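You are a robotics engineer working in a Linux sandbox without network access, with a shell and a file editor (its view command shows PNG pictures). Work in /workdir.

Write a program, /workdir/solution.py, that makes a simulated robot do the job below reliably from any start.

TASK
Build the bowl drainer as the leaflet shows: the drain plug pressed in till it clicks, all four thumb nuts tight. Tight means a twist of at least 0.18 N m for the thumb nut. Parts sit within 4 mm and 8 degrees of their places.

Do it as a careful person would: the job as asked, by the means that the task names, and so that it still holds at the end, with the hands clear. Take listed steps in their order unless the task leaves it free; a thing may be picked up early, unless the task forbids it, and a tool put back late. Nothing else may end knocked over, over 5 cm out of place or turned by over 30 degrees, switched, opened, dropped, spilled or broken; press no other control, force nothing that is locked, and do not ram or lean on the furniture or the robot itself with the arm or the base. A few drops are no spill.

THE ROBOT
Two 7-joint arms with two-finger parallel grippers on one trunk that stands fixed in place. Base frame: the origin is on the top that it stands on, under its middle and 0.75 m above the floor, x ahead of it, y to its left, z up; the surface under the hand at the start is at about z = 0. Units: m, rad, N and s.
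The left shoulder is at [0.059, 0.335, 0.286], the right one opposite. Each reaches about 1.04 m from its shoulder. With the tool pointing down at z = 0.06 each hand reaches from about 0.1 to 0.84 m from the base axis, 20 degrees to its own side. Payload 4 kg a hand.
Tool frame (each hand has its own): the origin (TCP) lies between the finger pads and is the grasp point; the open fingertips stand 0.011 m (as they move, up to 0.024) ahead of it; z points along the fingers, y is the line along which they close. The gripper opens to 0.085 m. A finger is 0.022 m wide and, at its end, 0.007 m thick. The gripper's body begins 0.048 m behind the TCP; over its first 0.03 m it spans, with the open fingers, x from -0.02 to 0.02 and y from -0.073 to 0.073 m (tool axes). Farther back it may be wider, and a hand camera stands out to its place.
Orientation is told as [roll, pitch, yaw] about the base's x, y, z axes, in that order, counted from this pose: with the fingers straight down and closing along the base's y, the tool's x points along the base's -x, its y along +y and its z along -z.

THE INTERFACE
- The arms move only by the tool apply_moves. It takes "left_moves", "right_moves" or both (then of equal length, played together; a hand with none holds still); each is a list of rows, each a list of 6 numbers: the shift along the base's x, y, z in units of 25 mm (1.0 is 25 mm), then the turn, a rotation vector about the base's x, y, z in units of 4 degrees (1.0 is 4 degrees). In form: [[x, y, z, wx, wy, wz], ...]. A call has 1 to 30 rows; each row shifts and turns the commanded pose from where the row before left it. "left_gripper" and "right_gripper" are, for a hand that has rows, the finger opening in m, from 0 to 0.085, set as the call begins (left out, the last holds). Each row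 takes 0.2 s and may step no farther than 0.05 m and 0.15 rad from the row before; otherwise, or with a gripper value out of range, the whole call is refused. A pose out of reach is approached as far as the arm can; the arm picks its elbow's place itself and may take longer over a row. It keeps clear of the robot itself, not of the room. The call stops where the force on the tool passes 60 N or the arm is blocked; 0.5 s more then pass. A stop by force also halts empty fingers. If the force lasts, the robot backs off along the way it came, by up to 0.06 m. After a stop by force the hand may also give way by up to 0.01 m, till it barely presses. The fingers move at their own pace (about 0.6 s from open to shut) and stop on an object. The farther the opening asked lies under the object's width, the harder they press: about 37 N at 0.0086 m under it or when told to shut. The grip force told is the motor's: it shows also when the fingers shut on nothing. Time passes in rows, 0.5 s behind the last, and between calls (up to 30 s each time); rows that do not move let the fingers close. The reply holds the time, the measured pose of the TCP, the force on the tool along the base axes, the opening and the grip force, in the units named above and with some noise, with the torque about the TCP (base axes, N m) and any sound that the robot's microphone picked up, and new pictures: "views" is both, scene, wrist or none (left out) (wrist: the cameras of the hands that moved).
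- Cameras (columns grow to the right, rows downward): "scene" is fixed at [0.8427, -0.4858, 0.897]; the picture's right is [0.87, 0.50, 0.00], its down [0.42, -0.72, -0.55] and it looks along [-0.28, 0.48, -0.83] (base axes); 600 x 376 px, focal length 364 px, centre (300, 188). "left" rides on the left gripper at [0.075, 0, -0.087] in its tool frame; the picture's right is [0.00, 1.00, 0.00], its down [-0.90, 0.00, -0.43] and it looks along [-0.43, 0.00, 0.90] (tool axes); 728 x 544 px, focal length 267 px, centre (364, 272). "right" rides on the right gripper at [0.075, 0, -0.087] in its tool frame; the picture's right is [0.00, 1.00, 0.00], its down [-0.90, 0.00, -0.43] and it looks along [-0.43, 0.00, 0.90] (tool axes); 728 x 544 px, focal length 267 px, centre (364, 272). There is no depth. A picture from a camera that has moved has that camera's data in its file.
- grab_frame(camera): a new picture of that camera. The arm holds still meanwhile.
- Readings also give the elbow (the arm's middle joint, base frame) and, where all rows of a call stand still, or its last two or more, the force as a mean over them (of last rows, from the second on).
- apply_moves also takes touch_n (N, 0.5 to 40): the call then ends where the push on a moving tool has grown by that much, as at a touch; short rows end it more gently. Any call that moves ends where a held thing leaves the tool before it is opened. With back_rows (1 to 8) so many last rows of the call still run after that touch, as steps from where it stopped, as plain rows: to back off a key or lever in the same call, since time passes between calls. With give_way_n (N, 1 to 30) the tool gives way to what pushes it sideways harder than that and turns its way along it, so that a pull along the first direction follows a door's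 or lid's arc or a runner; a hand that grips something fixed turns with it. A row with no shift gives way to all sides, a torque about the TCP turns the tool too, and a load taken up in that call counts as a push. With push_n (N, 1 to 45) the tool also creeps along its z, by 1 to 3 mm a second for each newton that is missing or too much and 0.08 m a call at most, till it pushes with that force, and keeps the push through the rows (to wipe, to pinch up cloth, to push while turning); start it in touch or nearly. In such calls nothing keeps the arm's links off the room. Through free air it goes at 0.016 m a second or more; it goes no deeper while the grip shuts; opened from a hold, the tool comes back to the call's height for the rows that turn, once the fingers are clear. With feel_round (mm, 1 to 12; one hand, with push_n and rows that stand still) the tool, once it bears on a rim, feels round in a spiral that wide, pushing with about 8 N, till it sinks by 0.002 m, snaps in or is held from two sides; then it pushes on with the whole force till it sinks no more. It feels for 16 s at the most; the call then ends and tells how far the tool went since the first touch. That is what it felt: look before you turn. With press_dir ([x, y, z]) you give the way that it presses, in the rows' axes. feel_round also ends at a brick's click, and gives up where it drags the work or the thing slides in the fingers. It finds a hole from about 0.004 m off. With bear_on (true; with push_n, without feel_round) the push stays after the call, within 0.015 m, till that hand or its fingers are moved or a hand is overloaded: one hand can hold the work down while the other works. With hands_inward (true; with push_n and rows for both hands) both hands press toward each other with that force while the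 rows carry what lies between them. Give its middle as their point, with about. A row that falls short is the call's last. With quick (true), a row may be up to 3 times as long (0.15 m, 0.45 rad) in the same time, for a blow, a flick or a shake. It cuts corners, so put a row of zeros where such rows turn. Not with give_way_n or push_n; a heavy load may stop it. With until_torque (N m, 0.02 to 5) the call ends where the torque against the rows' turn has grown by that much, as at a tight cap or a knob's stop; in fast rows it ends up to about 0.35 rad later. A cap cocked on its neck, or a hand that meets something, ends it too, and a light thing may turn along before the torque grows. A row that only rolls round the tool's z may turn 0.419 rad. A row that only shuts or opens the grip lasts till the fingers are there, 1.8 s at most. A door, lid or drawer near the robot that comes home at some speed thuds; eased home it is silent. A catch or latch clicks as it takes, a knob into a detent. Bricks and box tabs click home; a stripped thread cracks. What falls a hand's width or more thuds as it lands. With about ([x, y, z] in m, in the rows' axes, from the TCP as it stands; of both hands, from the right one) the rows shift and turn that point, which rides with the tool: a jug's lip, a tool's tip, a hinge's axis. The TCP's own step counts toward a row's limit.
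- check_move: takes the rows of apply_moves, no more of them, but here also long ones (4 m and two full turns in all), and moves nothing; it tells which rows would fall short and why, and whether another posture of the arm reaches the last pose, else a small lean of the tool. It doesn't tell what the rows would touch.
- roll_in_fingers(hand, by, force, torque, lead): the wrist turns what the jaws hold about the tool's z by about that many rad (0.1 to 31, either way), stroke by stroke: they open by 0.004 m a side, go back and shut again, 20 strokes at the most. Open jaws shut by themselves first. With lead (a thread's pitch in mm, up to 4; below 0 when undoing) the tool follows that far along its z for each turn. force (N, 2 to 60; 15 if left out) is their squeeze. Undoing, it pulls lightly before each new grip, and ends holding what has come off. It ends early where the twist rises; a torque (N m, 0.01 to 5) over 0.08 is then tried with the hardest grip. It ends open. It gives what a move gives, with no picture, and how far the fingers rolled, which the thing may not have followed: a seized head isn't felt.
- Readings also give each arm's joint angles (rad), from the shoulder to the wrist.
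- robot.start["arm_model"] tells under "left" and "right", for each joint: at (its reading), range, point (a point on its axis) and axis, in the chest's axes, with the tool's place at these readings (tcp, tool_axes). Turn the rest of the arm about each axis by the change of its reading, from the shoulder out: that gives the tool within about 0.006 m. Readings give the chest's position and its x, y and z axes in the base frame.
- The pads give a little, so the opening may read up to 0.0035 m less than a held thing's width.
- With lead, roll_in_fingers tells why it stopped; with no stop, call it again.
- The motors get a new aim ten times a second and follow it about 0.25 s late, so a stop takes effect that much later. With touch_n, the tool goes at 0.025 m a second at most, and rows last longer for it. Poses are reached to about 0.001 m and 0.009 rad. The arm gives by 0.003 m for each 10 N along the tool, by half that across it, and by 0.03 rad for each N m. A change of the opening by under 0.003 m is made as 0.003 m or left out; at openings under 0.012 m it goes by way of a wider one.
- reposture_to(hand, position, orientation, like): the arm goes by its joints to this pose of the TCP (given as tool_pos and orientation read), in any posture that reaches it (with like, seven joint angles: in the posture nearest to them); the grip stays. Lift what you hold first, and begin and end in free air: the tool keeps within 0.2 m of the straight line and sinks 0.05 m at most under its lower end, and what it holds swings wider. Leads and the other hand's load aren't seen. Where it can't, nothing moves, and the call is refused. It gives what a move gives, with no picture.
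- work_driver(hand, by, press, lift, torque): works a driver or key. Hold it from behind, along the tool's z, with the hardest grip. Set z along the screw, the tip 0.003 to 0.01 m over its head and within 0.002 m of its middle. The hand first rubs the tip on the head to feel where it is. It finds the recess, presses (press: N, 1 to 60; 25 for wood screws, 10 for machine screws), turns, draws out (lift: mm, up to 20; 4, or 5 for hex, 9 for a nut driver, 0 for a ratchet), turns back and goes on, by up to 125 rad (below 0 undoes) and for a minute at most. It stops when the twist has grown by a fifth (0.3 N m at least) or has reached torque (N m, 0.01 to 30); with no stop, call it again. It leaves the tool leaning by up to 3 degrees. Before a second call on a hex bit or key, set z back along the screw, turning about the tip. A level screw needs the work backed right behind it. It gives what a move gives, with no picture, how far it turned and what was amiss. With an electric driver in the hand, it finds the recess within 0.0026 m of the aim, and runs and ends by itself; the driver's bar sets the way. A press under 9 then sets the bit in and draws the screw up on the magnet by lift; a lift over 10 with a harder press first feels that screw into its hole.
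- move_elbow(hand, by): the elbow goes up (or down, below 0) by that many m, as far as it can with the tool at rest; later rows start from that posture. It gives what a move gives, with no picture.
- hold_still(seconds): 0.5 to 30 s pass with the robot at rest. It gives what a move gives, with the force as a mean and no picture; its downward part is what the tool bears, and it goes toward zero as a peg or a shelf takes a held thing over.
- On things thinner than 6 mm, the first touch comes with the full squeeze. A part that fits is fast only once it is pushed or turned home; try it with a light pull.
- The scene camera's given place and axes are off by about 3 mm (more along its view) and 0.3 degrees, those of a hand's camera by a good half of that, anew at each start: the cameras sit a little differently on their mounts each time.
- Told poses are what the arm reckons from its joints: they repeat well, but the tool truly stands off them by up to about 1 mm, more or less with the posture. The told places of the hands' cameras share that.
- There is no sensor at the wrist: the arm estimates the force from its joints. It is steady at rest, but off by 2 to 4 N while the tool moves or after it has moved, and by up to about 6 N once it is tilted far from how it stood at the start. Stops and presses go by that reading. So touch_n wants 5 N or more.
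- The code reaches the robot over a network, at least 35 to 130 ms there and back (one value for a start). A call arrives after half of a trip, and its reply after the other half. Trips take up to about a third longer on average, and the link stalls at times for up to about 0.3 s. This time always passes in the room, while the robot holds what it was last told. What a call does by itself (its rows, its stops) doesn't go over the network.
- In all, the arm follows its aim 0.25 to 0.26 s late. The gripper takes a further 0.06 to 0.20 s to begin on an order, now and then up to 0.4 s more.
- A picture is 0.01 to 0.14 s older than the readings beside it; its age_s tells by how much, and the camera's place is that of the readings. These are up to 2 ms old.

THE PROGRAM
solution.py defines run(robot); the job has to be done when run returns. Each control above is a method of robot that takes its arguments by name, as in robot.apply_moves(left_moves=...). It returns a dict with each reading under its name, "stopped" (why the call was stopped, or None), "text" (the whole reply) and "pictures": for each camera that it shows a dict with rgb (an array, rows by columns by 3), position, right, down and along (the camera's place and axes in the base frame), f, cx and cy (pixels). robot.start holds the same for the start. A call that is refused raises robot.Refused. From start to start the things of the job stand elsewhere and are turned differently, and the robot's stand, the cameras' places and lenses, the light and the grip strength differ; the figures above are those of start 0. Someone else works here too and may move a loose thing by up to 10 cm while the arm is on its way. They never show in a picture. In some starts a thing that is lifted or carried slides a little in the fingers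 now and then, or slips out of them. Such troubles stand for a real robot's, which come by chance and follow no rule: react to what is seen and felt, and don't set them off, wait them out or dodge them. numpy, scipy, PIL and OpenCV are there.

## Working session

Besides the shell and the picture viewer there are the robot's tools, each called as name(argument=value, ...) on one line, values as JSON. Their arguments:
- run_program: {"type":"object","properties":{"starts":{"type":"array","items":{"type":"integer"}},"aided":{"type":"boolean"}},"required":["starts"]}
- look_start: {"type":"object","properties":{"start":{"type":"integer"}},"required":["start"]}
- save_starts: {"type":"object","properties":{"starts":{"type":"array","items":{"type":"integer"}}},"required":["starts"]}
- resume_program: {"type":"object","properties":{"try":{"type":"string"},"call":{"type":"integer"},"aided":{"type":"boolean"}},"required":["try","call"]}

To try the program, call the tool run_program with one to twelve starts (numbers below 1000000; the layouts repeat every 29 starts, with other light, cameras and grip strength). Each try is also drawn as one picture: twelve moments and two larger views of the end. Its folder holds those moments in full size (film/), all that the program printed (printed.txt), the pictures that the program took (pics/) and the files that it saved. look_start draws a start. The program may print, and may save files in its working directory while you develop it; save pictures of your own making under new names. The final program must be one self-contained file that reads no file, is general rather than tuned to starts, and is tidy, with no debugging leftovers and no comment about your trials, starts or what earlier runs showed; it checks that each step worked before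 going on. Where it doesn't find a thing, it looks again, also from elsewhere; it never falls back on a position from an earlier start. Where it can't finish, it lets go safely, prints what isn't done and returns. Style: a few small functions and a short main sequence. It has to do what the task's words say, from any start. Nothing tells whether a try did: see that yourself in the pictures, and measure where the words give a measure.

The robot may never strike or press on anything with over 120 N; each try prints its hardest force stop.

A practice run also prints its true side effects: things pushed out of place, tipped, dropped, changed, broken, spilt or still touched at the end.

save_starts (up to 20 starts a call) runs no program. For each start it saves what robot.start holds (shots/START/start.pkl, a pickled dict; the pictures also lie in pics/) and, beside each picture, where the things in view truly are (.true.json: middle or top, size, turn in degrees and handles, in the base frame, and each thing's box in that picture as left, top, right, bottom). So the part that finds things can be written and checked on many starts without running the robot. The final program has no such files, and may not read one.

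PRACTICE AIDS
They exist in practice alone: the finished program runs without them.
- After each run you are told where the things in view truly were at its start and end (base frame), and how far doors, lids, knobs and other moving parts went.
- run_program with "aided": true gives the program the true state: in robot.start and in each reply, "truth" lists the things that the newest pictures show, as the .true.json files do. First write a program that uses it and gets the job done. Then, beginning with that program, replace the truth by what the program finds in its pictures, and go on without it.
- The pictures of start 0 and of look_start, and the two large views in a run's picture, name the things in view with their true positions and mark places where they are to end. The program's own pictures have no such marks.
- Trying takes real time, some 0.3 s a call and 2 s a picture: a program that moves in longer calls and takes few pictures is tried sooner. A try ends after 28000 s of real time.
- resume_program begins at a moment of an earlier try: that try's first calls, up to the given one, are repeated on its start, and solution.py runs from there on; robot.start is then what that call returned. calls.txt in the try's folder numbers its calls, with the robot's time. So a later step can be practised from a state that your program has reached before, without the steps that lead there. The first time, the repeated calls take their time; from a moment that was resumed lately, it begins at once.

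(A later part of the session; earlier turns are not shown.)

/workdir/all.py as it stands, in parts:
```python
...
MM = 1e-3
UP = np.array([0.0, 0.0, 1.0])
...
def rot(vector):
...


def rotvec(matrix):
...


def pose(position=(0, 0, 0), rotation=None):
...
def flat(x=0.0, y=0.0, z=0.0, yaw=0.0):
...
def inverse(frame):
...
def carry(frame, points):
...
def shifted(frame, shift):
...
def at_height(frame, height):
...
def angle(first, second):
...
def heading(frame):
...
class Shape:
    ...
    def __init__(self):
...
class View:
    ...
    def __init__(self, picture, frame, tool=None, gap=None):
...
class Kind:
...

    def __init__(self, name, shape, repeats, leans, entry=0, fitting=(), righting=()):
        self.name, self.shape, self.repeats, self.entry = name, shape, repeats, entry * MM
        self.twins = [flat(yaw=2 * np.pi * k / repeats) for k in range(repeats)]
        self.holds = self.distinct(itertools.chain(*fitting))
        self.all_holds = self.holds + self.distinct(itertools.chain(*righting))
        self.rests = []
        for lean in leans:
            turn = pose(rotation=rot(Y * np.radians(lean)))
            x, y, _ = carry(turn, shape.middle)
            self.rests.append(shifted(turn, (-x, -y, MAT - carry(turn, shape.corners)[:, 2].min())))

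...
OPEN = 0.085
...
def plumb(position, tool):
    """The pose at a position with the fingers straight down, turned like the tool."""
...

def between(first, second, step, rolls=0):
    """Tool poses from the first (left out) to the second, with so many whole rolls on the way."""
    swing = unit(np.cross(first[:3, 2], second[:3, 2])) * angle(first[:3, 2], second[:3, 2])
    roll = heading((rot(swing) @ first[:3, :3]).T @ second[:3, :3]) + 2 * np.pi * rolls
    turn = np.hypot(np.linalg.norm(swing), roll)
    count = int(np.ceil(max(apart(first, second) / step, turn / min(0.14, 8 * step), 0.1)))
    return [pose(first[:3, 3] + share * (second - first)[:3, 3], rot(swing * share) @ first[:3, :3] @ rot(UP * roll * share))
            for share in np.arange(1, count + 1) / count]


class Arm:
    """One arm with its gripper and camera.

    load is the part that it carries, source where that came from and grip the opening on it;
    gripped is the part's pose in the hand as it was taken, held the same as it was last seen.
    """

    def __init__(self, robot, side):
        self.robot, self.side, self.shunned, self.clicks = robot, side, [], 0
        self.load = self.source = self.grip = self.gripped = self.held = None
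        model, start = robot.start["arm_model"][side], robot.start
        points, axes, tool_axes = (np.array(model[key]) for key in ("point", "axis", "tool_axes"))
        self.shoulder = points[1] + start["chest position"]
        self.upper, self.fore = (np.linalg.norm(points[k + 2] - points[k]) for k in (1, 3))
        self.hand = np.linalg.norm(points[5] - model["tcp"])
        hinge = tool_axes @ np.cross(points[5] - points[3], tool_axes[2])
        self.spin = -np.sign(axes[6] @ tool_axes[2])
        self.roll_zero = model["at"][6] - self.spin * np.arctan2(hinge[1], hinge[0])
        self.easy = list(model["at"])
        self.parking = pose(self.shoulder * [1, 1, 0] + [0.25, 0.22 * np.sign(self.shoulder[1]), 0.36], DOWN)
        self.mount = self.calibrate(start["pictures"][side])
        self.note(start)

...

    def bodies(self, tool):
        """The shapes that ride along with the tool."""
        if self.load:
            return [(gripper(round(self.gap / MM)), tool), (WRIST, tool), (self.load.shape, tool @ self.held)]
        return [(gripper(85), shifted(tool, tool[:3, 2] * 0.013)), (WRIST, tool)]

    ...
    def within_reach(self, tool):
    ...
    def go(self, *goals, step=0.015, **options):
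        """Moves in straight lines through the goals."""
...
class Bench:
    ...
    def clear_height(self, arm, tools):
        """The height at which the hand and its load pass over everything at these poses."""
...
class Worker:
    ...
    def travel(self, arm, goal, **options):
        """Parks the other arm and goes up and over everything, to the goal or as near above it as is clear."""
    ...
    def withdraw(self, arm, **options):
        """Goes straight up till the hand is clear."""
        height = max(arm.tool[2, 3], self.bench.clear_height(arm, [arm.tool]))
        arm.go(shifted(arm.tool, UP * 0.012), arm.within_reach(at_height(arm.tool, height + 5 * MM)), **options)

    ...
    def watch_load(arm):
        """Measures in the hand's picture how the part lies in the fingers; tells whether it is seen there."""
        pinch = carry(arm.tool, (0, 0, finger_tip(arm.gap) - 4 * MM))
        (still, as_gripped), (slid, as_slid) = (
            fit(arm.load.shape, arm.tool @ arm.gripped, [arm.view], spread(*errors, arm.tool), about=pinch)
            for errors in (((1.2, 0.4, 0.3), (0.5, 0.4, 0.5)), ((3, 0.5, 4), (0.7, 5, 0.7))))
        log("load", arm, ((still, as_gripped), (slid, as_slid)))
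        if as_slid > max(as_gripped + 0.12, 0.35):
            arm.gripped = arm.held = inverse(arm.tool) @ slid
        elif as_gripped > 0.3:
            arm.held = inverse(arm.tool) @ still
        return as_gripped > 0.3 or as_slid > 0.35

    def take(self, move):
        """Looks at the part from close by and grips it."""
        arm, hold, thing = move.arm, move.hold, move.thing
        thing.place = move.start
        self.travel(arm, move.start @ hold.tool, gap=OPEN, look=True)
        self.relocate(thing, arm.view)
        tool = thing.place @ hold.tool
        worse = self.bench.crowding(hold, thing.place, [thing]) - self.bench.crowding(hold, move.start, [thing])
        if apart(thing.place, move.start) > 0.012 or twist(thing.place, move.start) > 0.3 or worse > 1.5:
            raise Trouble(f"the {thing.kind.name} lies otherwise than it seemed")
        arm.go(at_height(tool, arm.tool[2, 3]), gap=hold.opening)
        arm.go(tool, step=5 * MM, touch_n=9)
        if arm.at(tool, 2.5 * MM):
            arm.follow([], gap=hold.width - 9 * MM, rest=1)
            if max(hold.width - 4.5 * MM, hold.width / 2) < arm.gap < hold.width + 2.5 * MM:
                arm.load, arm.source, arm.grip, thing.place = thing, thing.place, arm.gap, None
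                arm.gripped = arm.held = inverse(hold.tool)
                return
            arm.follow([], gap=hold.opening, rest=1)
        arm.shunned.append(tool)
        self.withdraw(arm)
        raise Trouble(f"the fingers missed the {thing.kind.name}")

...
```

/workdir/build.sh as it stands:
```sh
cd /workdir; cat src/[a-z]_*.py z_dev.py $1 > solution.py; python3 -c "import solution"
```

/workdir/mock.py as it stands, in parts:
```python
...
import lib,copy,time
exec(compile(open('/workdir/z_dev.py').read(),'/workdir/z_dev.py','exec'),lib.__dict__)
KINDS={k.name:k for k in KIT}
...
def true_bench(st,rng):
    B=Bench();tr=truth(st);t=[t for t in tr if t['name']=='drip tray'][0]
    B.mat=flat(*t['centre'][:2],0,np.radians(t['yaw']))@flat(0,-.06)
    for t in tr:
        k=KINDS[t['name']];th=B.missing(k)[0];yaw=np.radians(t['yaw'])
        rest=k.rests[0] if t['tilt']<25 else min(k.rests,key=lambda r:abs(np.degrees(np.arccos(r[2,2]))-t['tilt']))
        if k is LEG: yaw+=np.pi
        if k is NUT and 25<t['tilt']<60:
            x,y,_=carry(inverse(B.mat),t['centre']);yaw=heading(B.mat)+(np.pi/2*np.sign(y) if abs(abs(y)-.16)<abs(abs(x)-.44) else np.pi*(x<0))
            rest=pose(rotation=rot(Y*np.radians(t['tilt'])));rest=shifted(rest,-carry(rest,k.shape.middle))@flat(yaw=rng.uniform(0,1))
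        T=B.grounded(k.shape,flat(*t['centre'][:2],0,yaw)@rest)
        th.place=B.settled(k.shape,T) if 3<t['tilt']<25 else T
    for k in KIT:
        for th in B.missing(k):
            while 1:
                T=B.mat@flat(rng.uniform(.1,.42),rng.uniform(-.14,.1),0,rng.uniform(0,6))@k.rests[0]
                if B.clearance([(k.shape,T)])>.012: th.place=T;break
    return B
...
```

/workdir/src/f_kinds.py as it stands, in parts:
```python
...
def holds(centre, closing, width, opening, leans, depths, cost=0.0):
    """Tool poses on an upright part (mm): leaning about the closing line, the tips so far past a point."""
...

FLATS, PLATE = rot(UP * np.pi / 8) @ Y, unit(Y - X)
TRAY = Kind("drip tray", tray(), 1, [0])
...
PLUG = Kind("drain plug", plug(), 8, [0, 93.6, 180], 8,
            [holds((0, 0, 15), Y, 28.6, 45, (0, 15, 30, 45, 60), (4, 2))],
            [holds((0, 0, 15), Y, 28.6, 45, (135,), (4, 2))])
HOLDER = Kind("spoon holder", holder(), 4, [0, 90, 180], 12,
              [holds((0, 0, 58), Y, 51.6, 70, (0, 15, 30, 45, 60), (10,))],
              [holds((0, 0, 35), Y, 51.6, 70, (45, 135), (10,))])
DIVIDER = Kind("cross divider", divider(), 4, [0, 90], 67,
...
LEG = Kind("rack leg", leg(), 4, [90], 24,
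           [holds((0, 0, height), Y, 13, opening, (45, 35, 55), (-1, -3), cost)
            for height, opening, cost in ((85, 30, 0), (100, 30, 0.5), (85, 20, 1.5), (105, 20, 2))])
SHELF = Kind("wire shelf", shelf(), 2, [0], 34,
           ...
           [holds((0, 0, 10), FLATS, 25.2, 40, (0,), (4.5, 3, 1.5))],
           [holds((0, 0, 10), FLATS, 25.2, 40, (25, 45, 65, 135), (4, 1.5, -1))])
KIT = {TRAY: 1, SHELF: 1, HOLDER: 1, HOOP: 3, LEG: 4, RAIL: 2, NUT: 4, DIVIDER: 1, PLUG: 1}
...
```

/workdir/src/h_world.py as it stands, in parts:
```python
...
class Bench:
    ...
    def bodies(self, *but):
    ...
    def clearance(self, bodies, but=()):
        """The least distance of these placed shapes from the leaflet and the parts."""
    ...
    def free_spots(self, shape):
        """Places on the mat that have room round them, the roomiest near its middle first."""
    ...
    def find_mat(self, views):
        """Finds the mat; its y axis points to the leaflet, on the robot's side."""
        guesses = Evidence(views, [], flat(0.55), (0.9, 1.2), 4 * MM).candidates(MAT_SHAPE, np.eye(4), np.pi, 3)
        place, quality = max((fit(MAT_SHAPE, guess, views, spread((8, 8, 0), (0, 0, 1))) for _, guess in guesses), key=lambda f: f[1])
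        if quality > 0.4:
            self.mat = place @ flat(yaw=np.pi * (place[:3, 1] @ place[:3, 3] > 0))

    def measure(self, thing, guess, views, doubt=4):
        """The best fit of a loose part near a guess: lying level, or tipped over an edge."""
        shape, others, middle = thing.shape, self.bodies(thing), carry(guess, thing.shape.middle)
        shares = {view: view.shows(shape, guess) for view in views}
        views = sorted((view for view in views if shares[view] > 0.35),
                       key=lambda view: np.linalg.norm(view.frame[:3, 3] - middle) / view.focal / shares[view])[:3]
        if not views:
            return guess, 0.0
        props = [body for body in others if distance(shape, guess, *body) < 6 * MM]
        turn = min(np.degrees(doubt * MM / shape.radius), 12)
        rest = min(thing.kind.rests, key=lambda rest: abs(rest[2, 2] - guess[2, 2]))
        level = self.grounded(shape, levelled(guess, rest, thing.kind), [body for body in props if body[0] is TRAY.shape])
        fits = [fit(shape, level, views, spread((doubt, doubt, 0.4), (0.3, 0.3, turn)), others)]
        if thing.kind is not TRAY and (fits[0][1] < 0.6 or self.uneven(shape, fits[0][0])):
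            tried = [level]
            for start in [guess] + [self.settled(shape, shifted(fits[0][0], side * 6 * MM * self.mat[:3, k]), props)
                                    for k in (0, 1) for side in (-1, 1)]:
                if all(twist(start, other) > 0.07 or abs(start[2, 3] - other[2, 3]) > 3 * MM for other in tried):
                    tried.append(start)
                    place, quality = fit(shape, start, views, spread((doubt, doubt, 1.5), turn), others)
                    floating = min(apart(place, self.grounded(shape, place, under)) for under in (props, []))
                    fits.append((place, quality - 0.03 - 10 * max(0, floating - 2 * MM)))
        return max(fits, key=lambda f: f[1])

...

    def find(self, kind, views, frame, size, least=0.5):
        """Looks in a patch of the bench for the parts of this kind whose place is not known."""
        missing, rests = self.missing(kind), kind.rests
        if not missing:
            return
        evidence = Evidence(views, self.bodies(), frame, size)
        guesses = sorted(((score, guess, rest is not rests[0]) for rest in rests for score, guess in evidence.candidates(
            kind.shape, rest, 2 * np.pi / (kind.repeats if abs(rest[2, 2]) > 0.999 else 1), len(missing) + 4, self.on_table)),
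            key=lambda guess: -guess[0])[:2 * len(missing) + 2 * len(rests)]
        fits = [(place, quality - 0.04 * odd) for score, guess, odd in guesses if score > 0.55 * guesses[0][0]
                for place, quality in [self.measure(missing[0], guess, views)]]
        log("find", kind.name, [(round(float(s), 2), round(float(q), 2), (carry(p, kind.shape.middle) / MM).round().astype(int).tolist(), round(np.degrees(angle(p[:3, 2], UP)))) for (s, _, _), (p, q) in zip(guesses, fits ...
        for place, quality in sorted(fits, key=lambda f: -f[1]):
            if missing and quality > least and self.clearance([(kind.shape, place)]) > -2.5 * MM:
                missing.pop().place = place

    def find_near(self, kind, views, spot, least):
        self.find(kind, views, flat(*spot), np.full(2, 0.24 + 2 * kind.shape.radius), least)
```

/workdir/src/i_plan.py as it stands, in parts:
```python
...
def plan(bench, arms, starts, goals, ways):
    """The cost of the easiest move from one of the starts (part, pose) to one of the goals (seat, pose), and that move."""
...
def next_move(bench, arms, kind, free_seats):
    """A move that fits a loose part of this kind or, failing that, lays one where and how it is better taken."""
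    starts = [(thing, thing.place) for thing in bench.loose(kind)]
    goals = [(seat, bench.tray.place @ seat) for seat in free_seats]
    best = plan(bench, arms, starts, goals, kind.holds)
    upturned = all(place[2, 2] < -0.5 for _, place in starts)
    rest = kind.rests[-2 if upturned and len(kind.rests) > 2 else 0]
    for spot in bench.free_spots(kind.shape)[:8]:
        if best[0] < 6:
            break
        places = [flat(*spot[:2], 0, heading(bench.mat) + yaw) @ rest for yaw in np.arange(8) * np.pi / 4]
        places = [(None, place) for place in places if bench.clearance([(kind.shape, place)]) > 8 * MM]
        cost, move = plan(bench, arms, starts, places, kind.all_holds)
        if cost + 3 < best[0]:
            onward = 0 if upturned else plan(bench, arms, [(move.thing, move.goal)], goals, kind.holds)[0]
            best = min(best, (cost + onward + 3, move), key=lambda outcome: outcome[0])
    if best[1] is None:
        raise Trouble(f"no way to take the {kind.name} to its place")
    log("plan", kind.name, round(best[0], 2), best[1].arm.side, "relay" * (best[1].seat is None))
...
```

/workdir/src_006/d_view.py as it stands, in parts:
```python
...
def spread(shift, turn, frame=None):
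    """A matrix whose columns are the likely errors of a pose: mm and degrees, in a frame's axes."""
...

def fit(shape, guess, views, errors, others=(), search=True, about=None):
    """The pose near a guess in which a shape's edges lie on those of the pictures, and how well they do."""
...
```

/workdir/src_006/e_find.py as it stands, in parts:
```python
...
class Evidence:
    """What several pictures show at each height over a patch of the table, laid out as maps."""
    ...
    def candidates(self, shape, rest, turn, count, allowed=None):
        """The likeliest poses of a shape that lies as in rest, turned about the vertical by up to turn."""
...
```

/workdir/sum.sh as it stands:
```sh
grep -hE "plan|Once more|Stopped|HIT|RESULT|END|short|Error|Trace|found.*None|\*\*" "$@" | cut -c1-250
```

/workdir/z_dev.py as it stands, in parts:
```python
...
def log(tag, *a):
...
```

```bash
cd /workdir; cat > ed.py <<'EOF'
def sub(path, old, new, count=1):
    s = open(path).read()
    assert s.count(old) >= 1, (path, old)
    open(path, 'w').write(s.replace(old, new, count))
def cut(path, a, b, new):
    s = open(path).read(); i = s.index(a); j = s.index(b, i) if b else len(s)
    open(path, 'w').write(s[:i] + new + s[j:])
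W='src/j_work.py'; H='src/h_world.py'; K='src/f_kinds.py'; A='src/g_arm.py'; P='src/i_plan.py'; Z='z_dev.py'; M='mock.py'; V='src/d_view.py'; F='src/e_find.py'; C='src/c_parts.py'
EOF
python3 - <<'EOF'
from ed import *
sub(M, "if k is LEG: yaw+=np.pi", "if k is LEG: yaw+=np.pi\n        if k is PLUG: yaw+=np.pi/2*(1 if st%2 else -1)")
sub(K, '''            [holds((0, 0, 15), Y, 28.6, 45, (0, 15, 30, 45, 60), (4, 2))],
            [holds((0, 0, 15), Y, 28.6, 45, (135,), (4, 2))])''', '''            [holds((0, 0, 15), Y, 28.6, 42, (0, 15, 30, 45, 60), (4, 2, -1))],
            [holds((0, 0, 15), Y, 28.6, 42, (135, 90), (4, 2))])''')
sub(K, "(25, 45, 65, 135), (4, 1.5, -1))])", "(25, 45, 65, 90, 135), (4, 1.5, -1))])")
sub(K, "[holds((0, 0, 35), Y, 51.6, 70, (45, 135), (10,))])", "[holds((0, 0, 35), Y, 51.6, 70, (45, 90, 135), (10,))])")
sub(K, "            for height, opening, cost in ((85, 30, 0), (100, 30, 0.5), (85, 20, 1.5), (105, 20, 2))])",
       "            for height, opening, cost in ((85, 30, 0), (100, 30, 0.5), (85, 20, 1.5), (105, 20, 2))],\n           [holds((0, 0, height), Y, 13, 22, (90,), (3,)) for height in (20, 60, 100)])")
sub(K, "FLATS, PLATE = ", "END_FOR_END = pose(UP * 119.8 * MM, np.diag([1.0, -1.0, -1.0]))  # turns a leg so that its bar stays where it is\nFLATS, PLATE = ")
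sub(H, '''        if thing.kind is not TRAY and (fits[0][1] < 0.6''', '''        if thing.kind is LEG:
            fits = [max(fits[0], fit(shape, fits[0][0] @ END_FOR_END, views, spread((2, 2, 0.4), (0.3, 0.3, 1)), others), key=quality_of)]
        if thing.kind is not TRAY and (fits[0][1] < 0.6''')
sub(V, '''def fit(shape, guess, views''', '''def quality_of(fitted):
    return fitted[1]


def fit(shape, guess, views''')
for f in (H, W):
    s=open(f).read().replace("key=lambda f: f[1]", "key=quality_of"); open(f,'w').write(s)
cut(H, '    def find(self, kind, views', '    def find_near(', '''    def find(self, kind, views, frame, size, least):
        """Looks in a patch of the bench for the parts of this kind whose place is not known."""
        missing, shape = self.missing(kind), kind.shape
        if not missing:
            return
        evidence, guesses = Evidence(views, self.bodies(), frame, size), []
        for rest in kind.rests:
            turn = 2 * np.pi / (kind.repeats if abs(rest[2, 2]) > 0.999 else 1)
            for score, guess in evidence.candidates(shape, rest, turn, len(missing) + 8, self.on_table):
                overlaps = self.clearance([(shape, guess)], [self.tray]) < -2 * MM
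                guesses.append((score - 0.12 * overlaps, guess, 0.0 if rest is kind.rests[0] else 0.08))
        guesses = sorted(guesses, key=lambda guess: -guess[0])[:2 * len(missing) + 2 * len(kind.rests)]
        fits = [(*self.measure(missing[0], guess, views), doubt) for score, guess, doubt in guesses if score > 0.55 * guesses[0][0]]
        log("find", kind.name, [(round(float(s), 2), round(float(q), 2), (carry(p, kind.shape.middle) / MM).round().astype(int).tolist(), round(np.degrees(angle(p[:3, 2], UP)))) for (s, _, _), (p, q, _) in zip(guesses, fits) if q > 0.3])
        for place, quality, doubt in sorted(fits, key=lambda fitted: fitted[2] - fitted[1]):
            if missing and quality - doubt / 2 > least and self.clearance([(shape, place)]) > -2.5 * MM:
                missing.pop().place = place

''')
cut(P, '    upturned = all(', '    if best[1] is None:', '''    for rest in sorted(kind.rests, key=lambda rest: (rest is not kind.rests[0], abs(rest[2, 2])))[:2]:
        for spot in bench.free_spots(kind.shape)[:8]:
            if best[0] < (6 if rest is kind.rests[0] else np.inf):
                break
            places = [flat(*spot[:2], 0, heading(bench.mat) + yaw) @ rest for yaw in np.arange(8) * np.pi / 4]
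            places = [(None, place) for place in places if bench.clearance([(kind.shape, place)]) > 8 * MM]
            cost, move = plan(bench, arms, starts, places, kind.all_holds)
            if cost + 3 < best[0]:
                onward = plan(bench, arms, [(move.thing, move.goal)], goals, kind.holds)[0] if rest is kind.rests[0] else 0
                best = min(best, (cost + onward + 3, move), key=lambda outcome: outcome[0])
''')
EOF
cat > runall.sh <<'EOF'
# usage: runall.sh tag starts...
tag=$1; shift
printf '%s\n' "$@" | xargs -P ${J:-2} -I{} sh -c "python3 mock.py {} > v/${tag}{}.txt 2>&1"
EOF
sh build.sh; sh runall.sh m 0 17 5 20 6 15 ; sh sum.sh v/m0.txt v/m17.txt v/m5.txt v/m20.txt v/m6.txt v/m15.txt | grep -v "plan.*[tf] $" | uniq -c
```

```text
      1 END real 97 in calls 42 calls 252 pics 74
      1 RESULT 0 sim 596 real 97 unseated [] hits Counter()
      1 Once more, as the drain plug lies otherwise than it seemed.
      1    plan drain plug 6.94 right relay
      1    plan thumb nut 4.7 left relay
      1 END real 104 in calls 43 calls 274 pics 78
      1 RESULT 17 sim 658 real 104 unseated [] hits Counter()
      1 Once more, as the drain plug lies otherwise than it seemed.
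      1    plan thumb nut 6.85 left relay
      1 END real 76 in calls 30 calls 265 pics 76
      1 RESULT 5 sim 650 real 76 unseated [] hits Counter()
      1    found drain plug None 
      1    plan cross divider 4.11 left relay
      1 ** HIT hand-cross divider
      1 Once more, as the fingers missed the cross divider.
      1    plan cross divider 4.63 left relay
      1 ** HIT hand-cross divider
      1 Once more, as the fingers missed the cross divider.
      1    plan cross divider 4.77 left relay
      1 ** HIT hand-cross divider
      1 Once more, as the fingers missed the cross divider.
      1    plan cross divider 5.11 left relay
      1 ** HIT hand-cross divider
      1 Once more, as the fingers missed the cross divider.
      1    plan cross divider 5.82 right relay
      1 ** HIT hand-cross divider
      1 Once more, as the fingers missed the cross divider.
      1    plan cross divider 6.0 right relay
      1 ** HIT hand-cross divider
      1 Once more, as the fingers missed the cross divider.
      1    plan cross divider 8.41 left relay
      1 ** HIT hand-cross divider
      1 Once more, as the fingers missed the cross divider.
      1    plan cross divider 7.96 left relay
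      1 ** HIT hand-cross divider
      1 Once more, as the fingers missed the cross divider.
      1    plan cross divider 8.03 left relay
      1 ** HIT hand-cross divider
      1 Once more, as the fingers missed the cross divider.
      1    plan cross divider 8.14 left relay
      1 ** HIT hand-cross divider
      1 Once more, as the fingers missed the cross divider.
      1    plan cross divider 9.8 right relay
      1 ** HIT hand-cross divider
      1 Once more, as the fingers missed the cross divider.
      1 Stopped, as the same step went wrong too often. Not fitted: cross divider, rack leg, wire shelf, side rail, thumb nut.
      1 END real 63 in calls 13 calls 131 pics 46
      1 RESULT 20 sim 330 real 63 unseated ['wire shelf', 'rack leg', 'rack leg', 'rack leg', 'rack leg', 'side rail', 'side rail', 'thumb nut', 'thumb nut', 'thumb nut', 'thumb nut', 'cross divider'] hits Counter({'hand-cross divider(touch)': 11})
      1 Once more, as the drain plug lies otherwise than it seemed.
      1    plan drain plug 3.47 right relay
      1    plan thumb nut 7.55 left relay
     16    plan thumb nut 7.51 left relay
      1 Stopped, as the same step went wrong too often. Not fitted: thumb nut.
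      1 END real 144 in calls 62 calls 374 pics 107
      1 RESULT 6 sim 802 real 144 unseated ['thumb nut'] hits Counter()
      1 Once more, as the drain plug is not where it was.
      3 ** HIT load-thing
      1 END real 112 in calls 45 calls 259 pics 76
      1 RESULT 15 sim 581 real 112 unseated [] hits Counter({'load-thing(touch)': 3})
```

```bash
cd /workdir; for s in 17 5 6 15 20; do echo "--- $s"; grep -E "drain plug|^\*\*" v/m$s.txt | grep -v "=====" | cut -c1-330 | head -16; done; echo; grep -E "divider" v/m20.txt | head -8 | cut -c1-300; grep -E "thumb nut" v/m6.txt | cut -c1-250| sed -n '1,6p;24,36p'
```

```text
--- 17
   find drain plug [(0.62, 0.47, [259, 209, 17], 170), (0.57, 0.65, [258, 209, 11], 0), (0.55, 0.65, [260, 207, 14], 94), (0.53, 0.37, [821, -404, 21], 94)]
   found drain plug [257.8 209.2  10.7] err [-2.2  2.2 -3.7] tilt 0/94
   plan drain plug 0.02 right 
   relocate drain plug q0.23 d[ 0.9 -1.  -0.3] r[-0.1 -0.   3.2] err [-1.2  1.2 -4. ] tilt 0/94
   find drain plug [(0.62, 0.4, [259, 206, 10], 26), (0.61, 0.74, [260, 207, 14], 94), (0.53, 0.31, [257, 204, 10], 180)]
Once more, as the drain plug lies otherwise than it seemed.
   plan drain plug 6.94 right relay
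   relocate drain plug q0.85 d[ 0.4 -0.3 -0.1] r[-0.  -0.   0.1] err [ 0.3 -0.4 -0.1] tilt 94/94
   plan drain plug 0.02 right 
   relocate drain plug q0.84 d[-0.2  0.2  0.1] r[-0.   0.   0.3] err [ 0. -0. -0.] tilt 0/0
   inspect drain plug q0.78 d[-0.  -0.3 -0.3] r[-0.   0.   0.1] err [-0.1 -0.1 -0.2] tilt 0/0
Fitted: 1 x drain plug.
--- 5
   find drain plug [(0.6, 0.44, [515, 418, 18], 162), (0.55, 0.67, [517, 417, 14], 94), (0.54, 0.6, [516, 419, 11], 0)]
   find drain plug [(0.6, 0.44, [515, 418, 18], 162), (0.55, 0.67, [517, 417, 14], 94), (0.54, 0.6, [516, 419, 11], 0)]
   found drain plug [515.8 419.4  10.9] err [-1.2  2.4 -3.5] tilt 0/94
   plan drain plug 0.33 left 
   relocate drain plug q0.43 d[-4.1  0.8  0. ] r[ 8. 19. 13.] err [-1.8  2.2 -4.1] tilt 21/94
   find drain plug [(0.72, 0.44, [515, 419, 10], 21), (0.65, 0.74, [517, 417, 14], 94), (0.59, 0.33, [512, 419, 10], 180)]
Once more, as the drain plug lies otherwise than it seemed.
   plan drain plug 2.96 left 
   relocate drain plug q0.78 d[ 0.1 -0.1  0. ] r[-0.  -0.   0.2] err [ 0. -0. -0.] tilt 94/94
   inspect drain plug q0.84 d[-0.3 -0.3 -0.5] r[0.1 0.1 0. ] err [-0.2 -0.1 -0.2] tilt 0/0
Fitted: 1 x drain plug.
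--- 6
   find drain plug [(0.57, 0.37, [712, 157, 17], 179), (0.56, 0.35, [493, -296, 20], 94), (0.55, 0.36, [496, -365, 20], 94), (0.48, 0.59, [712, 158, 12], 23)]
   find drain plug [(0.57, 0.37, [712, 157, 17], 179), (0.56, 0.35, [493, -296, 20], 94), (0.55, 0.36, [496, -365, 20], 94), (0.48, 0.59, [712, 158, 12], 23)]
   found drain plug [712.  157.8  11.5] err [ 3.   0.8 -2.8] tilt 23/94
   plan drain plug 0.07 left 
   relocate drain plug q0.39 d[ 1.2 -3.2 -0.2] r[-16.1   0.3   8.1] err [ 4.5  0.  -2.6] tilt 16/94
   find drain plug [(0.65, 0.76, [709, 157, 14], 94), (0.61, 0.41, [712, 157, 10], 0), (0.55, 0.3, [711, 157, 10], 180)]
Once more, as the drain plug lies otherwise than it seemed.
   plan drain plug 3.47 right relay
   relocate drain plug q0.60 d[ 0.6  0.  -0.1] r[ 0.   0.1 -0.2] err [ 0.6 -0.  -0.2] tilt 94/94
   plan drain plug 3.56 left 
   relocate drain plug q0.76 d[-0.  -0.6 -0.1] r[ 0.1 -0.  -0.2] err [0.  0.1 0.2] tilt 94/94
   inspect drain plug q0.80 d[-0.  -0.1  0. ] r[-0.1  0.2  0.1] err [0.  0.  0.1] tilt 0/0
Fitted: 1 x drain plug.
--- 15
   find drain plug [(0.59, 0.39, [393, 319, 16], 168), (0.54, 0.36, [831, -384, 21], 94), (0.54, 0.31, [783, -330, 26], 130), (0.54, 0.55, [392, 319, 11], 13), (0.53, 0.43, [391, 315, 15], 94), (0.52, 0.34, [813, -361, 27], 69)]
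   find drain plug [(0.59, 0.39, [393, 319, 16], 168), (0.54, 0.36, [831, -384, 21], 94), (0.54, 0.31, [783, -330, 26], 130), (0.54, 0.55, [392, 319, 11], 13), (0.53, 0.43, [391, 315, 15], 94), (0.52, 0.34, [813, -361, 27], 69)]
   found drain plug [391.6 319.2  11.3] err [-1.4 -1.8 -3.1] tilt 13/94
   plan drain plug 0.34 left 
   relocate drain plug q0.40 d[ 2.3 -1.5 -1.1] r[-8.7 -9.6 -0.4] err [-0.8 -1.8 -3.9] tilt 0/94
   find drain plug [(0.69, 0.39, [393, 319, 11], 0), (0.56, 0.34, [389, 324, 11], 171), (0.55, 0.34, [389, 320, 14], 74)]
Once more, as the drain plug is not where it was.
   find drain plug [(0.64, 0.78, [393, 321, 14], 94), (0.5, 0.34, [392, 319, 10], 180), (0.49, 0.42, [392, 318, 11], 8), (0.46, 0.36, [388, 281, 20], 94)]
   plan drain plug 3.28 left 
   relocate drain plug q0.89 d[ 0.1  0.4 -0.1] r[ 0.1 -0.   0.3] err [ 0.1  0.4 -0.1] tilt 94/94
   inspect drain plug q0.83 d[ 0.2 -0.1 -0.5] r[-0.   0.1 -0. ] err [-0.  -0.  -0.1] tilt 0/0
Fitted: 1 x drain plug.
** HIT load-thing
** HIT load-thing
** HIT load-thing
--- 20
   find drain plug [(0.57, 0.35, [702, 150, 16], 169), (0.48, 0.3, [380, -467, 20], 94), (0.47, 0.3, [419, -456, 17], 115)]
   find drain plug [(0.57, 0.35, [702, 150, 16], 169), (0.48, 0.3, [380, -467, 20], 94), (0.47, 0.3, [419, -456, 17], 115)]
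   found drain plug None 
   find drain plug [(0.47, 0.33, [380, 371, 20], 90), (0.47, 0.33, [380, 371, 20], 90)]
   find drain plug []
   find drain plug []
   find drain plug [(0.34, 0.32, [379, 110, 31], 82)]
   find drain plug []
   find drain plug [(0.61, 0.75, [704, 150, 14], 94), (0.48, 0.34, [702, 146, 10], 180)]
   plan drain plug 2.69 right 
   relocate drain plug q0.74 d[ 0.1  0.3 -0.1] r[-0.  0.  1.] err [ 0.   0.1 -0.1] tilt 94/94
   inspect drain plug q0.87 d[-0.5  0.5 -0.3] r[ 0.  -0.1 -0.1] err [-0.4  0.5 -0.2] tilt 0/0
Fitted: 1 x drain plug.
** HIT hand-cross divider
** HIT hand-cross divider
** HIT hand-cross divider

   find cross divider [(0.39, 0.61, [542, 428, 22], 90)]
   find cross divider [(0.39, 0.61, [542, 428, 22], 90)]
   found cross divider [542.  427.9  22.5] err [ 0.  -0.1 -0.1] tilt 90/90
===== cross divider real 52 call 77
   plan cross divider 4.11 left relay
   relocate cross divider q0.67 d[-0.2  0.4 -0.2] r[-0.1 -0.  -0.2] err [-0.2  0.2 -0.2] tilt 90/90
** HIT hand-cross divider
Once more, as the fingers missed the cross divider.
   find thumb nut [(0.66, 0.62, [654, 440, 15], 180), (0.65, 0.89, [653, 438, 14], 0), (0.64, 0.53, [580, 272, 18], 180), (0.63, 0.56, [583, 316, 18], 178), (0.58, 0.84, [653, 438, 14], 1), (0.57, 0.91, [583, 316, 14], 0), (0.56, 0.89, [580, 272, 14]
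   found thumb nut [491.  454.5  12.8] err [-0.  -0.5  0.2] tilt 90/90
   found thumb nut [653.1 438.   13.9] err [ 0.1 -0.  -0.1] tilt 0/0
   found thumb nut [579.7 272.2  14.1] err [0.1 0.  0.1] tilt 0/0
   found thumb nut [582.8 315.9  14. ] err [ 0.   0.1 -0. ] tilt 0/0
===== thumb nut real 99 call 168
===== thumb nut real 117 call 253
   plan thumb nut 7.51 left relay
   relocate thumb nut q0.70 d[ 0.1 -0.4  0.1] r[-0.1  0.1  0.2] err [0.4 0.1 0.9] tilt 90/90
===== thumb nut real 119 call 261
   plan thumb nut 7.51 left relay
   relocate thumb nut q0.71 d[ 0.  -0.5  0. ] r[-0.1  0.1 -0. ] err [0.4 0.  0.8] tilt 90/89
===== thumb nut real 121 call 269
   plan thumb nut 7.51 left relay
   relocate thumb nut q0.71 d[ 0.1 -0.4  0.2] r[-0.1  0.1  0.1] err [0.5 0.  0.9] tilt 90/90
===== thumb nut real 122 call 277
   plan thumb nut 7.51 left relay
   relocate thumb nut q0.71 d[ 0.  -0.5  0.1] r[-0.1  0.1  0.3] err [0.4 0.1 0.9] tilt 90/90
===== thumb nut real 124 call 285
```

```bash
cd /workdir; grep -n -B12 -A8 "HIT" v/m15.txt | cut -c1-200 | head -50
```

```text
231-#105 t174.2 [0.6+0.1s] apply {'right_moves': 30, 'right_gripper': 0.085}  
232-#106 t176.7 [0.0+1.3s] apply {'right_moves': 7, 'right_gripper': 0.085, 'views': 'wrist'}  
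233-   relocate rack leg q0.82 d[-0.1 -0.3  0.1] r[-0.1  0.1  0.1] err [ 0.1 -0.1 -0. ] tilt 90/90
234-#107 t178.0 [0.1+0.0s] apply {'right_moves': 1, 'right_gripper': 0.03}  
235-#108 t180.0 [0.0+0.1s] apply {'right_moves': 7, 'touch_n': 9}  
236-#109 t181.3 [0.0+0.0s] apply {'right_moves': 1, 'right_gripper': 0.004}  
237-#110 t187.9 [0.1+0.1s] apply {'right_moves': 30}  
238-#111 t189.3 [0.0+0.5s] apply {'right_moves': 4, 'views': 'wrist'}  
239-   load q0.61 d[ 1.2 -0.1 -1.1] r[ 0.   0.7 -0.1] err [-0.5  0.5 -0.2] tilt 1/0
240-   load q0.60 d[ 1.5 -0.1 -1.7] r[-0.   1.8 -0.1] err [ 0.1 -0.1  0. ] tilt 2/0
241-   tray drip tray q0.88 d[-0.2 -0.3 -0.1] r[ 0. -0. -0.] err [-0.  -0.2 -0. ] tilt 0/0
242-#112 t190.3 [0.1+0.0s] apply {'right_moves': 2}  
243:** HIT load-thing
244-#113 t191.5 [0.0+0.0s] apply {'right_moves': 12, 'touch_n': 7} touch 
245-   lowered d[ 0.1  0.  24.4] r[0. 0. 0.] F [0 0 0] M [0 0 0] gap 13.0 j7 0.77
246:** HIT load-thing
247-#114 t182.3 [0.0+0.0s] apply {'right_moves': 3, 'push_n': 15, 'feel_round': 4}  
248-   felt d[ 0.1  0.  23.9] r[0. 0. 0.] F [0 0 0] M [0 0 0] gap 13.0 j7 0.78
249:** HIT load-thing
250-#115 t173.1 [0.0+0.0s] apply {'right_moves': 5, 'push_n': 15}  
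251-   pressed d[ 0.1  0.  23.9] r[0. 0. 0.] F [0 0 0] M [0 0 0] gap 13.0 j7 0.78
252-#116 t174.1 [0.0+0.0s] apply {'right_moves': 2}  
253-#117 t175.9 [0.0+0.5s] apply {'right_moves': 6, 'views': 'wrist'}  
254-   load q0.63 d[ 0.1 -0.1 -0.3] r[ 0.   0.2 -0.1] err [0.  0.1 0.1] tilt 0/1
255-   load q0.60 d[ 5.9 -0.1  4.2] r[-0.  -1.1 -0.1] err [-1.7  1.8 -7.3] tilt 2/1
256-   tray drip tray q0.86 d[-0.   0.1  0.1] r[ 0. -0.  0.] err [-0.  -0.1  0.1] tilt 0/0
257-#118 t176.9 [0.1+0.0s] apply {'right_moves': 2}  
```

```bash
cd /workdir; python3 - <<'EOF'
from ed import *
sub(K, '''    def __init__(self, name, shape, repeats, leans, entry=0, fitting=(), righting=()):''', '''    def __init__(self, name, shape, repeats, leans, entry=0, fitting=(), righting=(), roll=0.0):''')
sub(K, '''turn = pose(rotation=rot(Y * np.radians(lean)))''', '''turn = pose(rotation=rot(Y * np.radians(lean)) @ rot(UP * roll))''')
sub(K, '''(25, 45, 65, 90, 135), (4, 1.5, -1))])''', '''(25, 45, 65, 90, 135), (4, 1.5, -1))], np.pi / 8)''')
sub(A, '''def between(first, second''', '''def backed_off(tool):
    """The pose from which the fingers slide onto a part that they take aslant, one under the other."""
    return shifted(tool, -tool[:3, 2] * 0.05 * abs(tool[2, 1]))


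def between(first, second''')
sub(A, '''    load is the part that it carries, source where that came from and grip the opening on it;
    gripped is the part's pose in the hand as it was taken, held the same as it was last seen.
''', '''    load is the part that it carries, source where that came from and grip the opening on it. In the tool's
    frame, gripped is the part's pose as it was taken, held as it was last seen, and level the bench's lie then.
''')
sub(A, "self.load = self.source = self.grip = self.gripped = self.held = None", "self.load = self.source = self.grip = self.gripped = self.held = self.level = None")
sub(A, '''    def bodies(self, tool):''', '''    def load_up(self, thing, hold):
        """Takes note of a part that the fingers have just closed on; they have centred it and set it square."""
        miss = inverse(self.tool) @ thing.place @ hold.tool
        self.gripped = self.held = pose(miss[:3, 3] * [1, 0, 1], rot(Y * rotvec(miss))) @ inverse(hold.tool)
        self.load, self.source, self.grip, thing.place = thing, thing.place, self.gap, None
        self.level = inverse(self.tool) @ plumb(UP, self.tool)

    def bodies(self, tool):''')
sub(W, '''                arm.load, arm.source, arm.grip, thing.place = thing, thing.place, arm.gap, None
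                arm.gripped = arm.held = inverse(hold.tool)
                return
''', '''                return arm.load_up(thing, hold)
''')
sub(W, '''        self.travel(arm, move.start @ hold.tool, gap=OPEN, look=True)''', '''        self.travel(arm, backed_off(move.start @ hold.tool), gap=OPEN, look=True)''')
sub(W, '''        arm.go(at_height(tool, arm.tool[2, 3]), gap=hold.opening)
        arm.go(tool, step=5 * MM, touch_n=9)''', '''        arm.go(at_height(backed_off(tool), arm.tool[2, 3]), gap=hold.opening)
        arm.go(backed_off(tool), tool, step=5 * MM, touch_n=9)''')
sub(W, '''        height = max(arm.tool[2, 3], self.bench.clear_height(arm, [arm.tool]))
        arm.go(shifted(arm.tool, UP * 0.012), arm.within_reach(at_height(arm.tool, height + 5 * MM)), **options)''',
'''        free = backed_off(arm.tool)
        height = max(free[2, 3] + 0.012, self.bench.clear_height(arm, [free]) + 5 * MM)
        arm.go(free, shifted(free, UP * 0.012), arm.within_reach(at_height(free, height)), **options)''')
sub(W, '''spread(*errors, arm.tool), about=pinch)
            for errors in (((1.2, 0.4, 0.3), (0.5, 0.4, 0.5)), ((3, 0.5, 4), (0.7, 5, 0.7))))''', '''errors, about=pinch)
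            for errors in (spread((0.9, 0.4, 0.35), (0.5, 0.4, 0.5), arm.tool @ arm.level), spread((3, 0.5, 4), (0.7, 5, 0.7), arm.tool)))''')
EOF
sh build.sh; sh runall.sh m 20 6 10 15 ; sh sum.sh v/m20.txt v/m6.txt v/m10.txt v/m15.txt | grep -v "plan.*[tf] $" | uniq -c
```

```text
      1    found drain plug None 
      1    plan cross divider 4.11 left relay
      1 END real 100 in calls 31 calls 268 pics 81
      1 RESULT 20 sim 680 real 100 unseated [] hits Counter()
      1 Once more, as the drain plug lies otherwise than it seemed.
      1    plan drain plug 3.47 right relay
      1    plan thumb nut 8.25 left relay
      1 ** HIT hand-ground
      1 END real 94 in calls 33 calls 276 pics 78
      1 RESULT 6 sim 690 real 94 unseated [] hits Counter({'hand-ground(touch)': 1})
      1    plan thumb nut 8.77 left relay
      1 ** HIT hand-ground
      1 END real 63 in calls 26 calls 259 pics 75
      1 RESULT 10 sim 643 real 63 unseated [] hits Counter({'hand-ground(touch)': 1})
      1 #42 t82.0 [0.4+0.0s] apply {'right_moves': 3, 'right_gripper': 0.042}  row fell short 0.74 1.67 0.29
      1 #43 t83.2 [0.0+0.0s] apply {'right_moves': 4, 'touch_n': 9}  row fell short 0.74 1.65 0.29
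      1 Once more, as the fingers missed the drain plug.
     10 Once more, as the drain plug lies otherwise than it seemed.
      1 Stopped, as the same step went wrong too often. Not fitted: drain plug, spoon holder, cross divider, rack leg, wire shelf, side rail, thumb nut.
      1 END real 43 in calls 9 calls 57 pics 31
      1 RESULT 15 sim 133 real 43 unseated ['wire shelf', 'spoon holder', 'rack leg', 'rack leg', 'rack leg', 'rack leg', 'side rail', 'side rail', 'thumb nut', 'thumb nut', 'thumb nut', 'thumb nut', 'cross divider', 'drain plug'] hits Counter({'row fell sho
```

```bash
cd /workdir; grep -A40 "===== drain plug" v/m15.txt | cut -c1-250 | head -44; grep -B8 -A8 "HIT" v/m6.txt | cut -c1-200
```

```text
===== drain plug real 36 call 40
   plan drain plug 0.85 right 
#41 t80.3 [0.3+0.2s] apply {'right_moves': 23, 'right_gripper': 0.085, 'views': 'wrist'}  
   relocate drain plug q0.50 d[-0.5 -0.4 -0.4] r[-0.3 -0.2  1. ] err [-1.2 -2.6 -3.9] tilt 0/94
   find drain plug [(0.78, 0.57, [392, 318, 10], 16), (0.61, 0.41, [389, 320, 14], 94), (0.6, 0.31, [392, 320, 16], 150), (0.44, 0.34, [382, 288, 20], 102)]
#42 t82.0 [0.4+0.0s] apply {'right_moves': 3, 'right_gripper': 0.042}  row fell short 0.74 1.67 0.29
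#43 t83.2 [0.0+0.0s] apply {'right_moves': 4, 'touch_n': 9}  row fell short 0.74 1.65 0.29
#44 t84.4 [0.0+0.0s] apply {'right_moves': 3}  
Once more, as the fingers missed the drain plug.
===== drain plug real 37 call 44
   plan drain plug 1.01 left 
#45 t91.0 [0.2+0.0s] apply {'right_moves': 30}  
#46 t95.8 [0.0+0.0s] apply {'right_moves': 21}  
#47 t101.7 [0.0+0.2s] apply {'left_moves': 24, 'left_gripper': 0.085, 'views': 'wrist'}  
   relocate drain plug q0.66 d[-6.3 -0.8  2. ] r[ -2.6  22.4 -10.2] err [-2.5 -3.4 -3.1] tilt 31/94
Once more, as the drain plug lies otherwise than it seemed.
===== drain plug real 37 call 47
   plan drain plug 0.01 left 
#48 t104.6 [0.2+0.2s] apply {'left_moves': 9, 'left_gripper': 0.085, 'views': 'wrist'}  
   relocate drain plug q0.66 d[-3.8  0.9  3.7] r[ -7.3  19.9 -13.1] err [-3. -3. -2.] tilt 52/94
Once more, as the drain plug lies otherwise than it seemed.
===== drain plug real 38 call 48
   plan drain plug 0.81 left 
#49 t107.1 [0.1+0.5s] apply {'left_moves': 7, 'left_gripper': 0.085, 'views': 'wrist'}  
   relocate drain plug q0.55 d[ 5.   0.9 -4.5] r[  1.4 -34.   -6.9] err [-2.6 -3.  -3.1] tilt 19/94
   find drain plug [(0.51, 0.34, [394, 320, 17], 171), (0.41, 0.31, [390, 318, 15], 175)]
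Once more, as the drain plug lies otherwise than it seemed.
===== drain plug real 39 call 49
   plan drain plug 0.01 left 
#50 t109.8 [0.8+0.6s] apply {'left_moves': 8, 'left_gripper': 0.085, 'views': 'wrist'}  
   relocate drain plug q0.60 d[-4.5 -0.1  3.3] r[-4.  27.5 -2.2] err [-2.9 -2.7 -2.5] tilt 46/94
Once more, as the drain plug lies otherwise than it seemed.
===== drain plug real 40 call 50
   plan drain plug 0.57 left 
#51 t112.7 [0.1+0.4s] apply {'left_moves': 9, 'left_gripper': 0.085, 'views': 'wrist'}  
   relocate drain plug q0.61 d[-3.  -1.1  4.5] r[-7.4 22.4  0.5] err [-3.8 -3.  -1.6] tilt 70/94
Once more, as the drain plug lies otherwise than it seemed.
===== drain plug real 40 call 51
   plan drain plug 3.14 left 
#52 t115.8 [0.1+0.2s] apply {'left_moves': 10, 'left_gripper': 0.085, 'views': 'wrist'}  
   relocate drain plug q0.61 d[ 3.9 -0.2 -3.5] r[  6.1 -23.9   6.5] err [-2.5 -2.9 -1.4] tilt 45/94
Once more, as the drain plug lies otherwise than it seemed.
===== drain plug real 40 call 52
   plan drain plug 0.53 left 
   relocate thumb nut q0.86 d[-0.1 -0.5 -0.1] r[-0.1  0.1  2.5] err [-0.2 -0.1 -0.1] tilt 90/90
#242 t569.6 [0.0+0.0s] apply {'left_moves': 1, 'left_gripper': 0.04}  
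#243 t571.2 [0.0+0.0s] apply {'left_moves': 5, 'touch_n': 9}  
#244 t572.5 [0.0+0.0s] apply {'left_moves': 1, 'left_gripper': 0.0162}  
#245 t579.1 [0.0+0.1s] apply {'left_moves': 30}  
#246 t580.7 [0.0+0.8s] apply {'left_moves': 5, 'views': 'wrist'}  
   load q0.92 d[-0.  0.  0.] r[0.  0.  0.2] err [-0.1 -0.1 -0.3] tilt 0/1
   load q0.91 d[-0.2 -0.   0.4] r[0.1 0.3 0.4] err [-0.1 -0.4 -0.6] tilt 1/1
** HIT hand-ground
#247 t582.9 [0.0+0.1s] apply {'left_moves': 8, 'touch_n': 6} touch 
#248 t584.2 [0.0+0.1s] apply {'left_moves': 1, 'left_gripper': 0.035}  
#249 t587.2 [0.0+0.0s] apply {'left_moves': 12}  
===== thumb nut real 91 call 249
   plan thumb nut 0.31 right 
#250 t593.8 [0.1+0.1s] apply {'left_moves': 30}  
#251 t596.6 [0.0+0.0s] apply {'left_moves': 11}  
#252 t603.3 [0.0+0.2s] apply {'right_moves': 28, 'right_gripper': 0.085, 'views': 'wrist'}  
```

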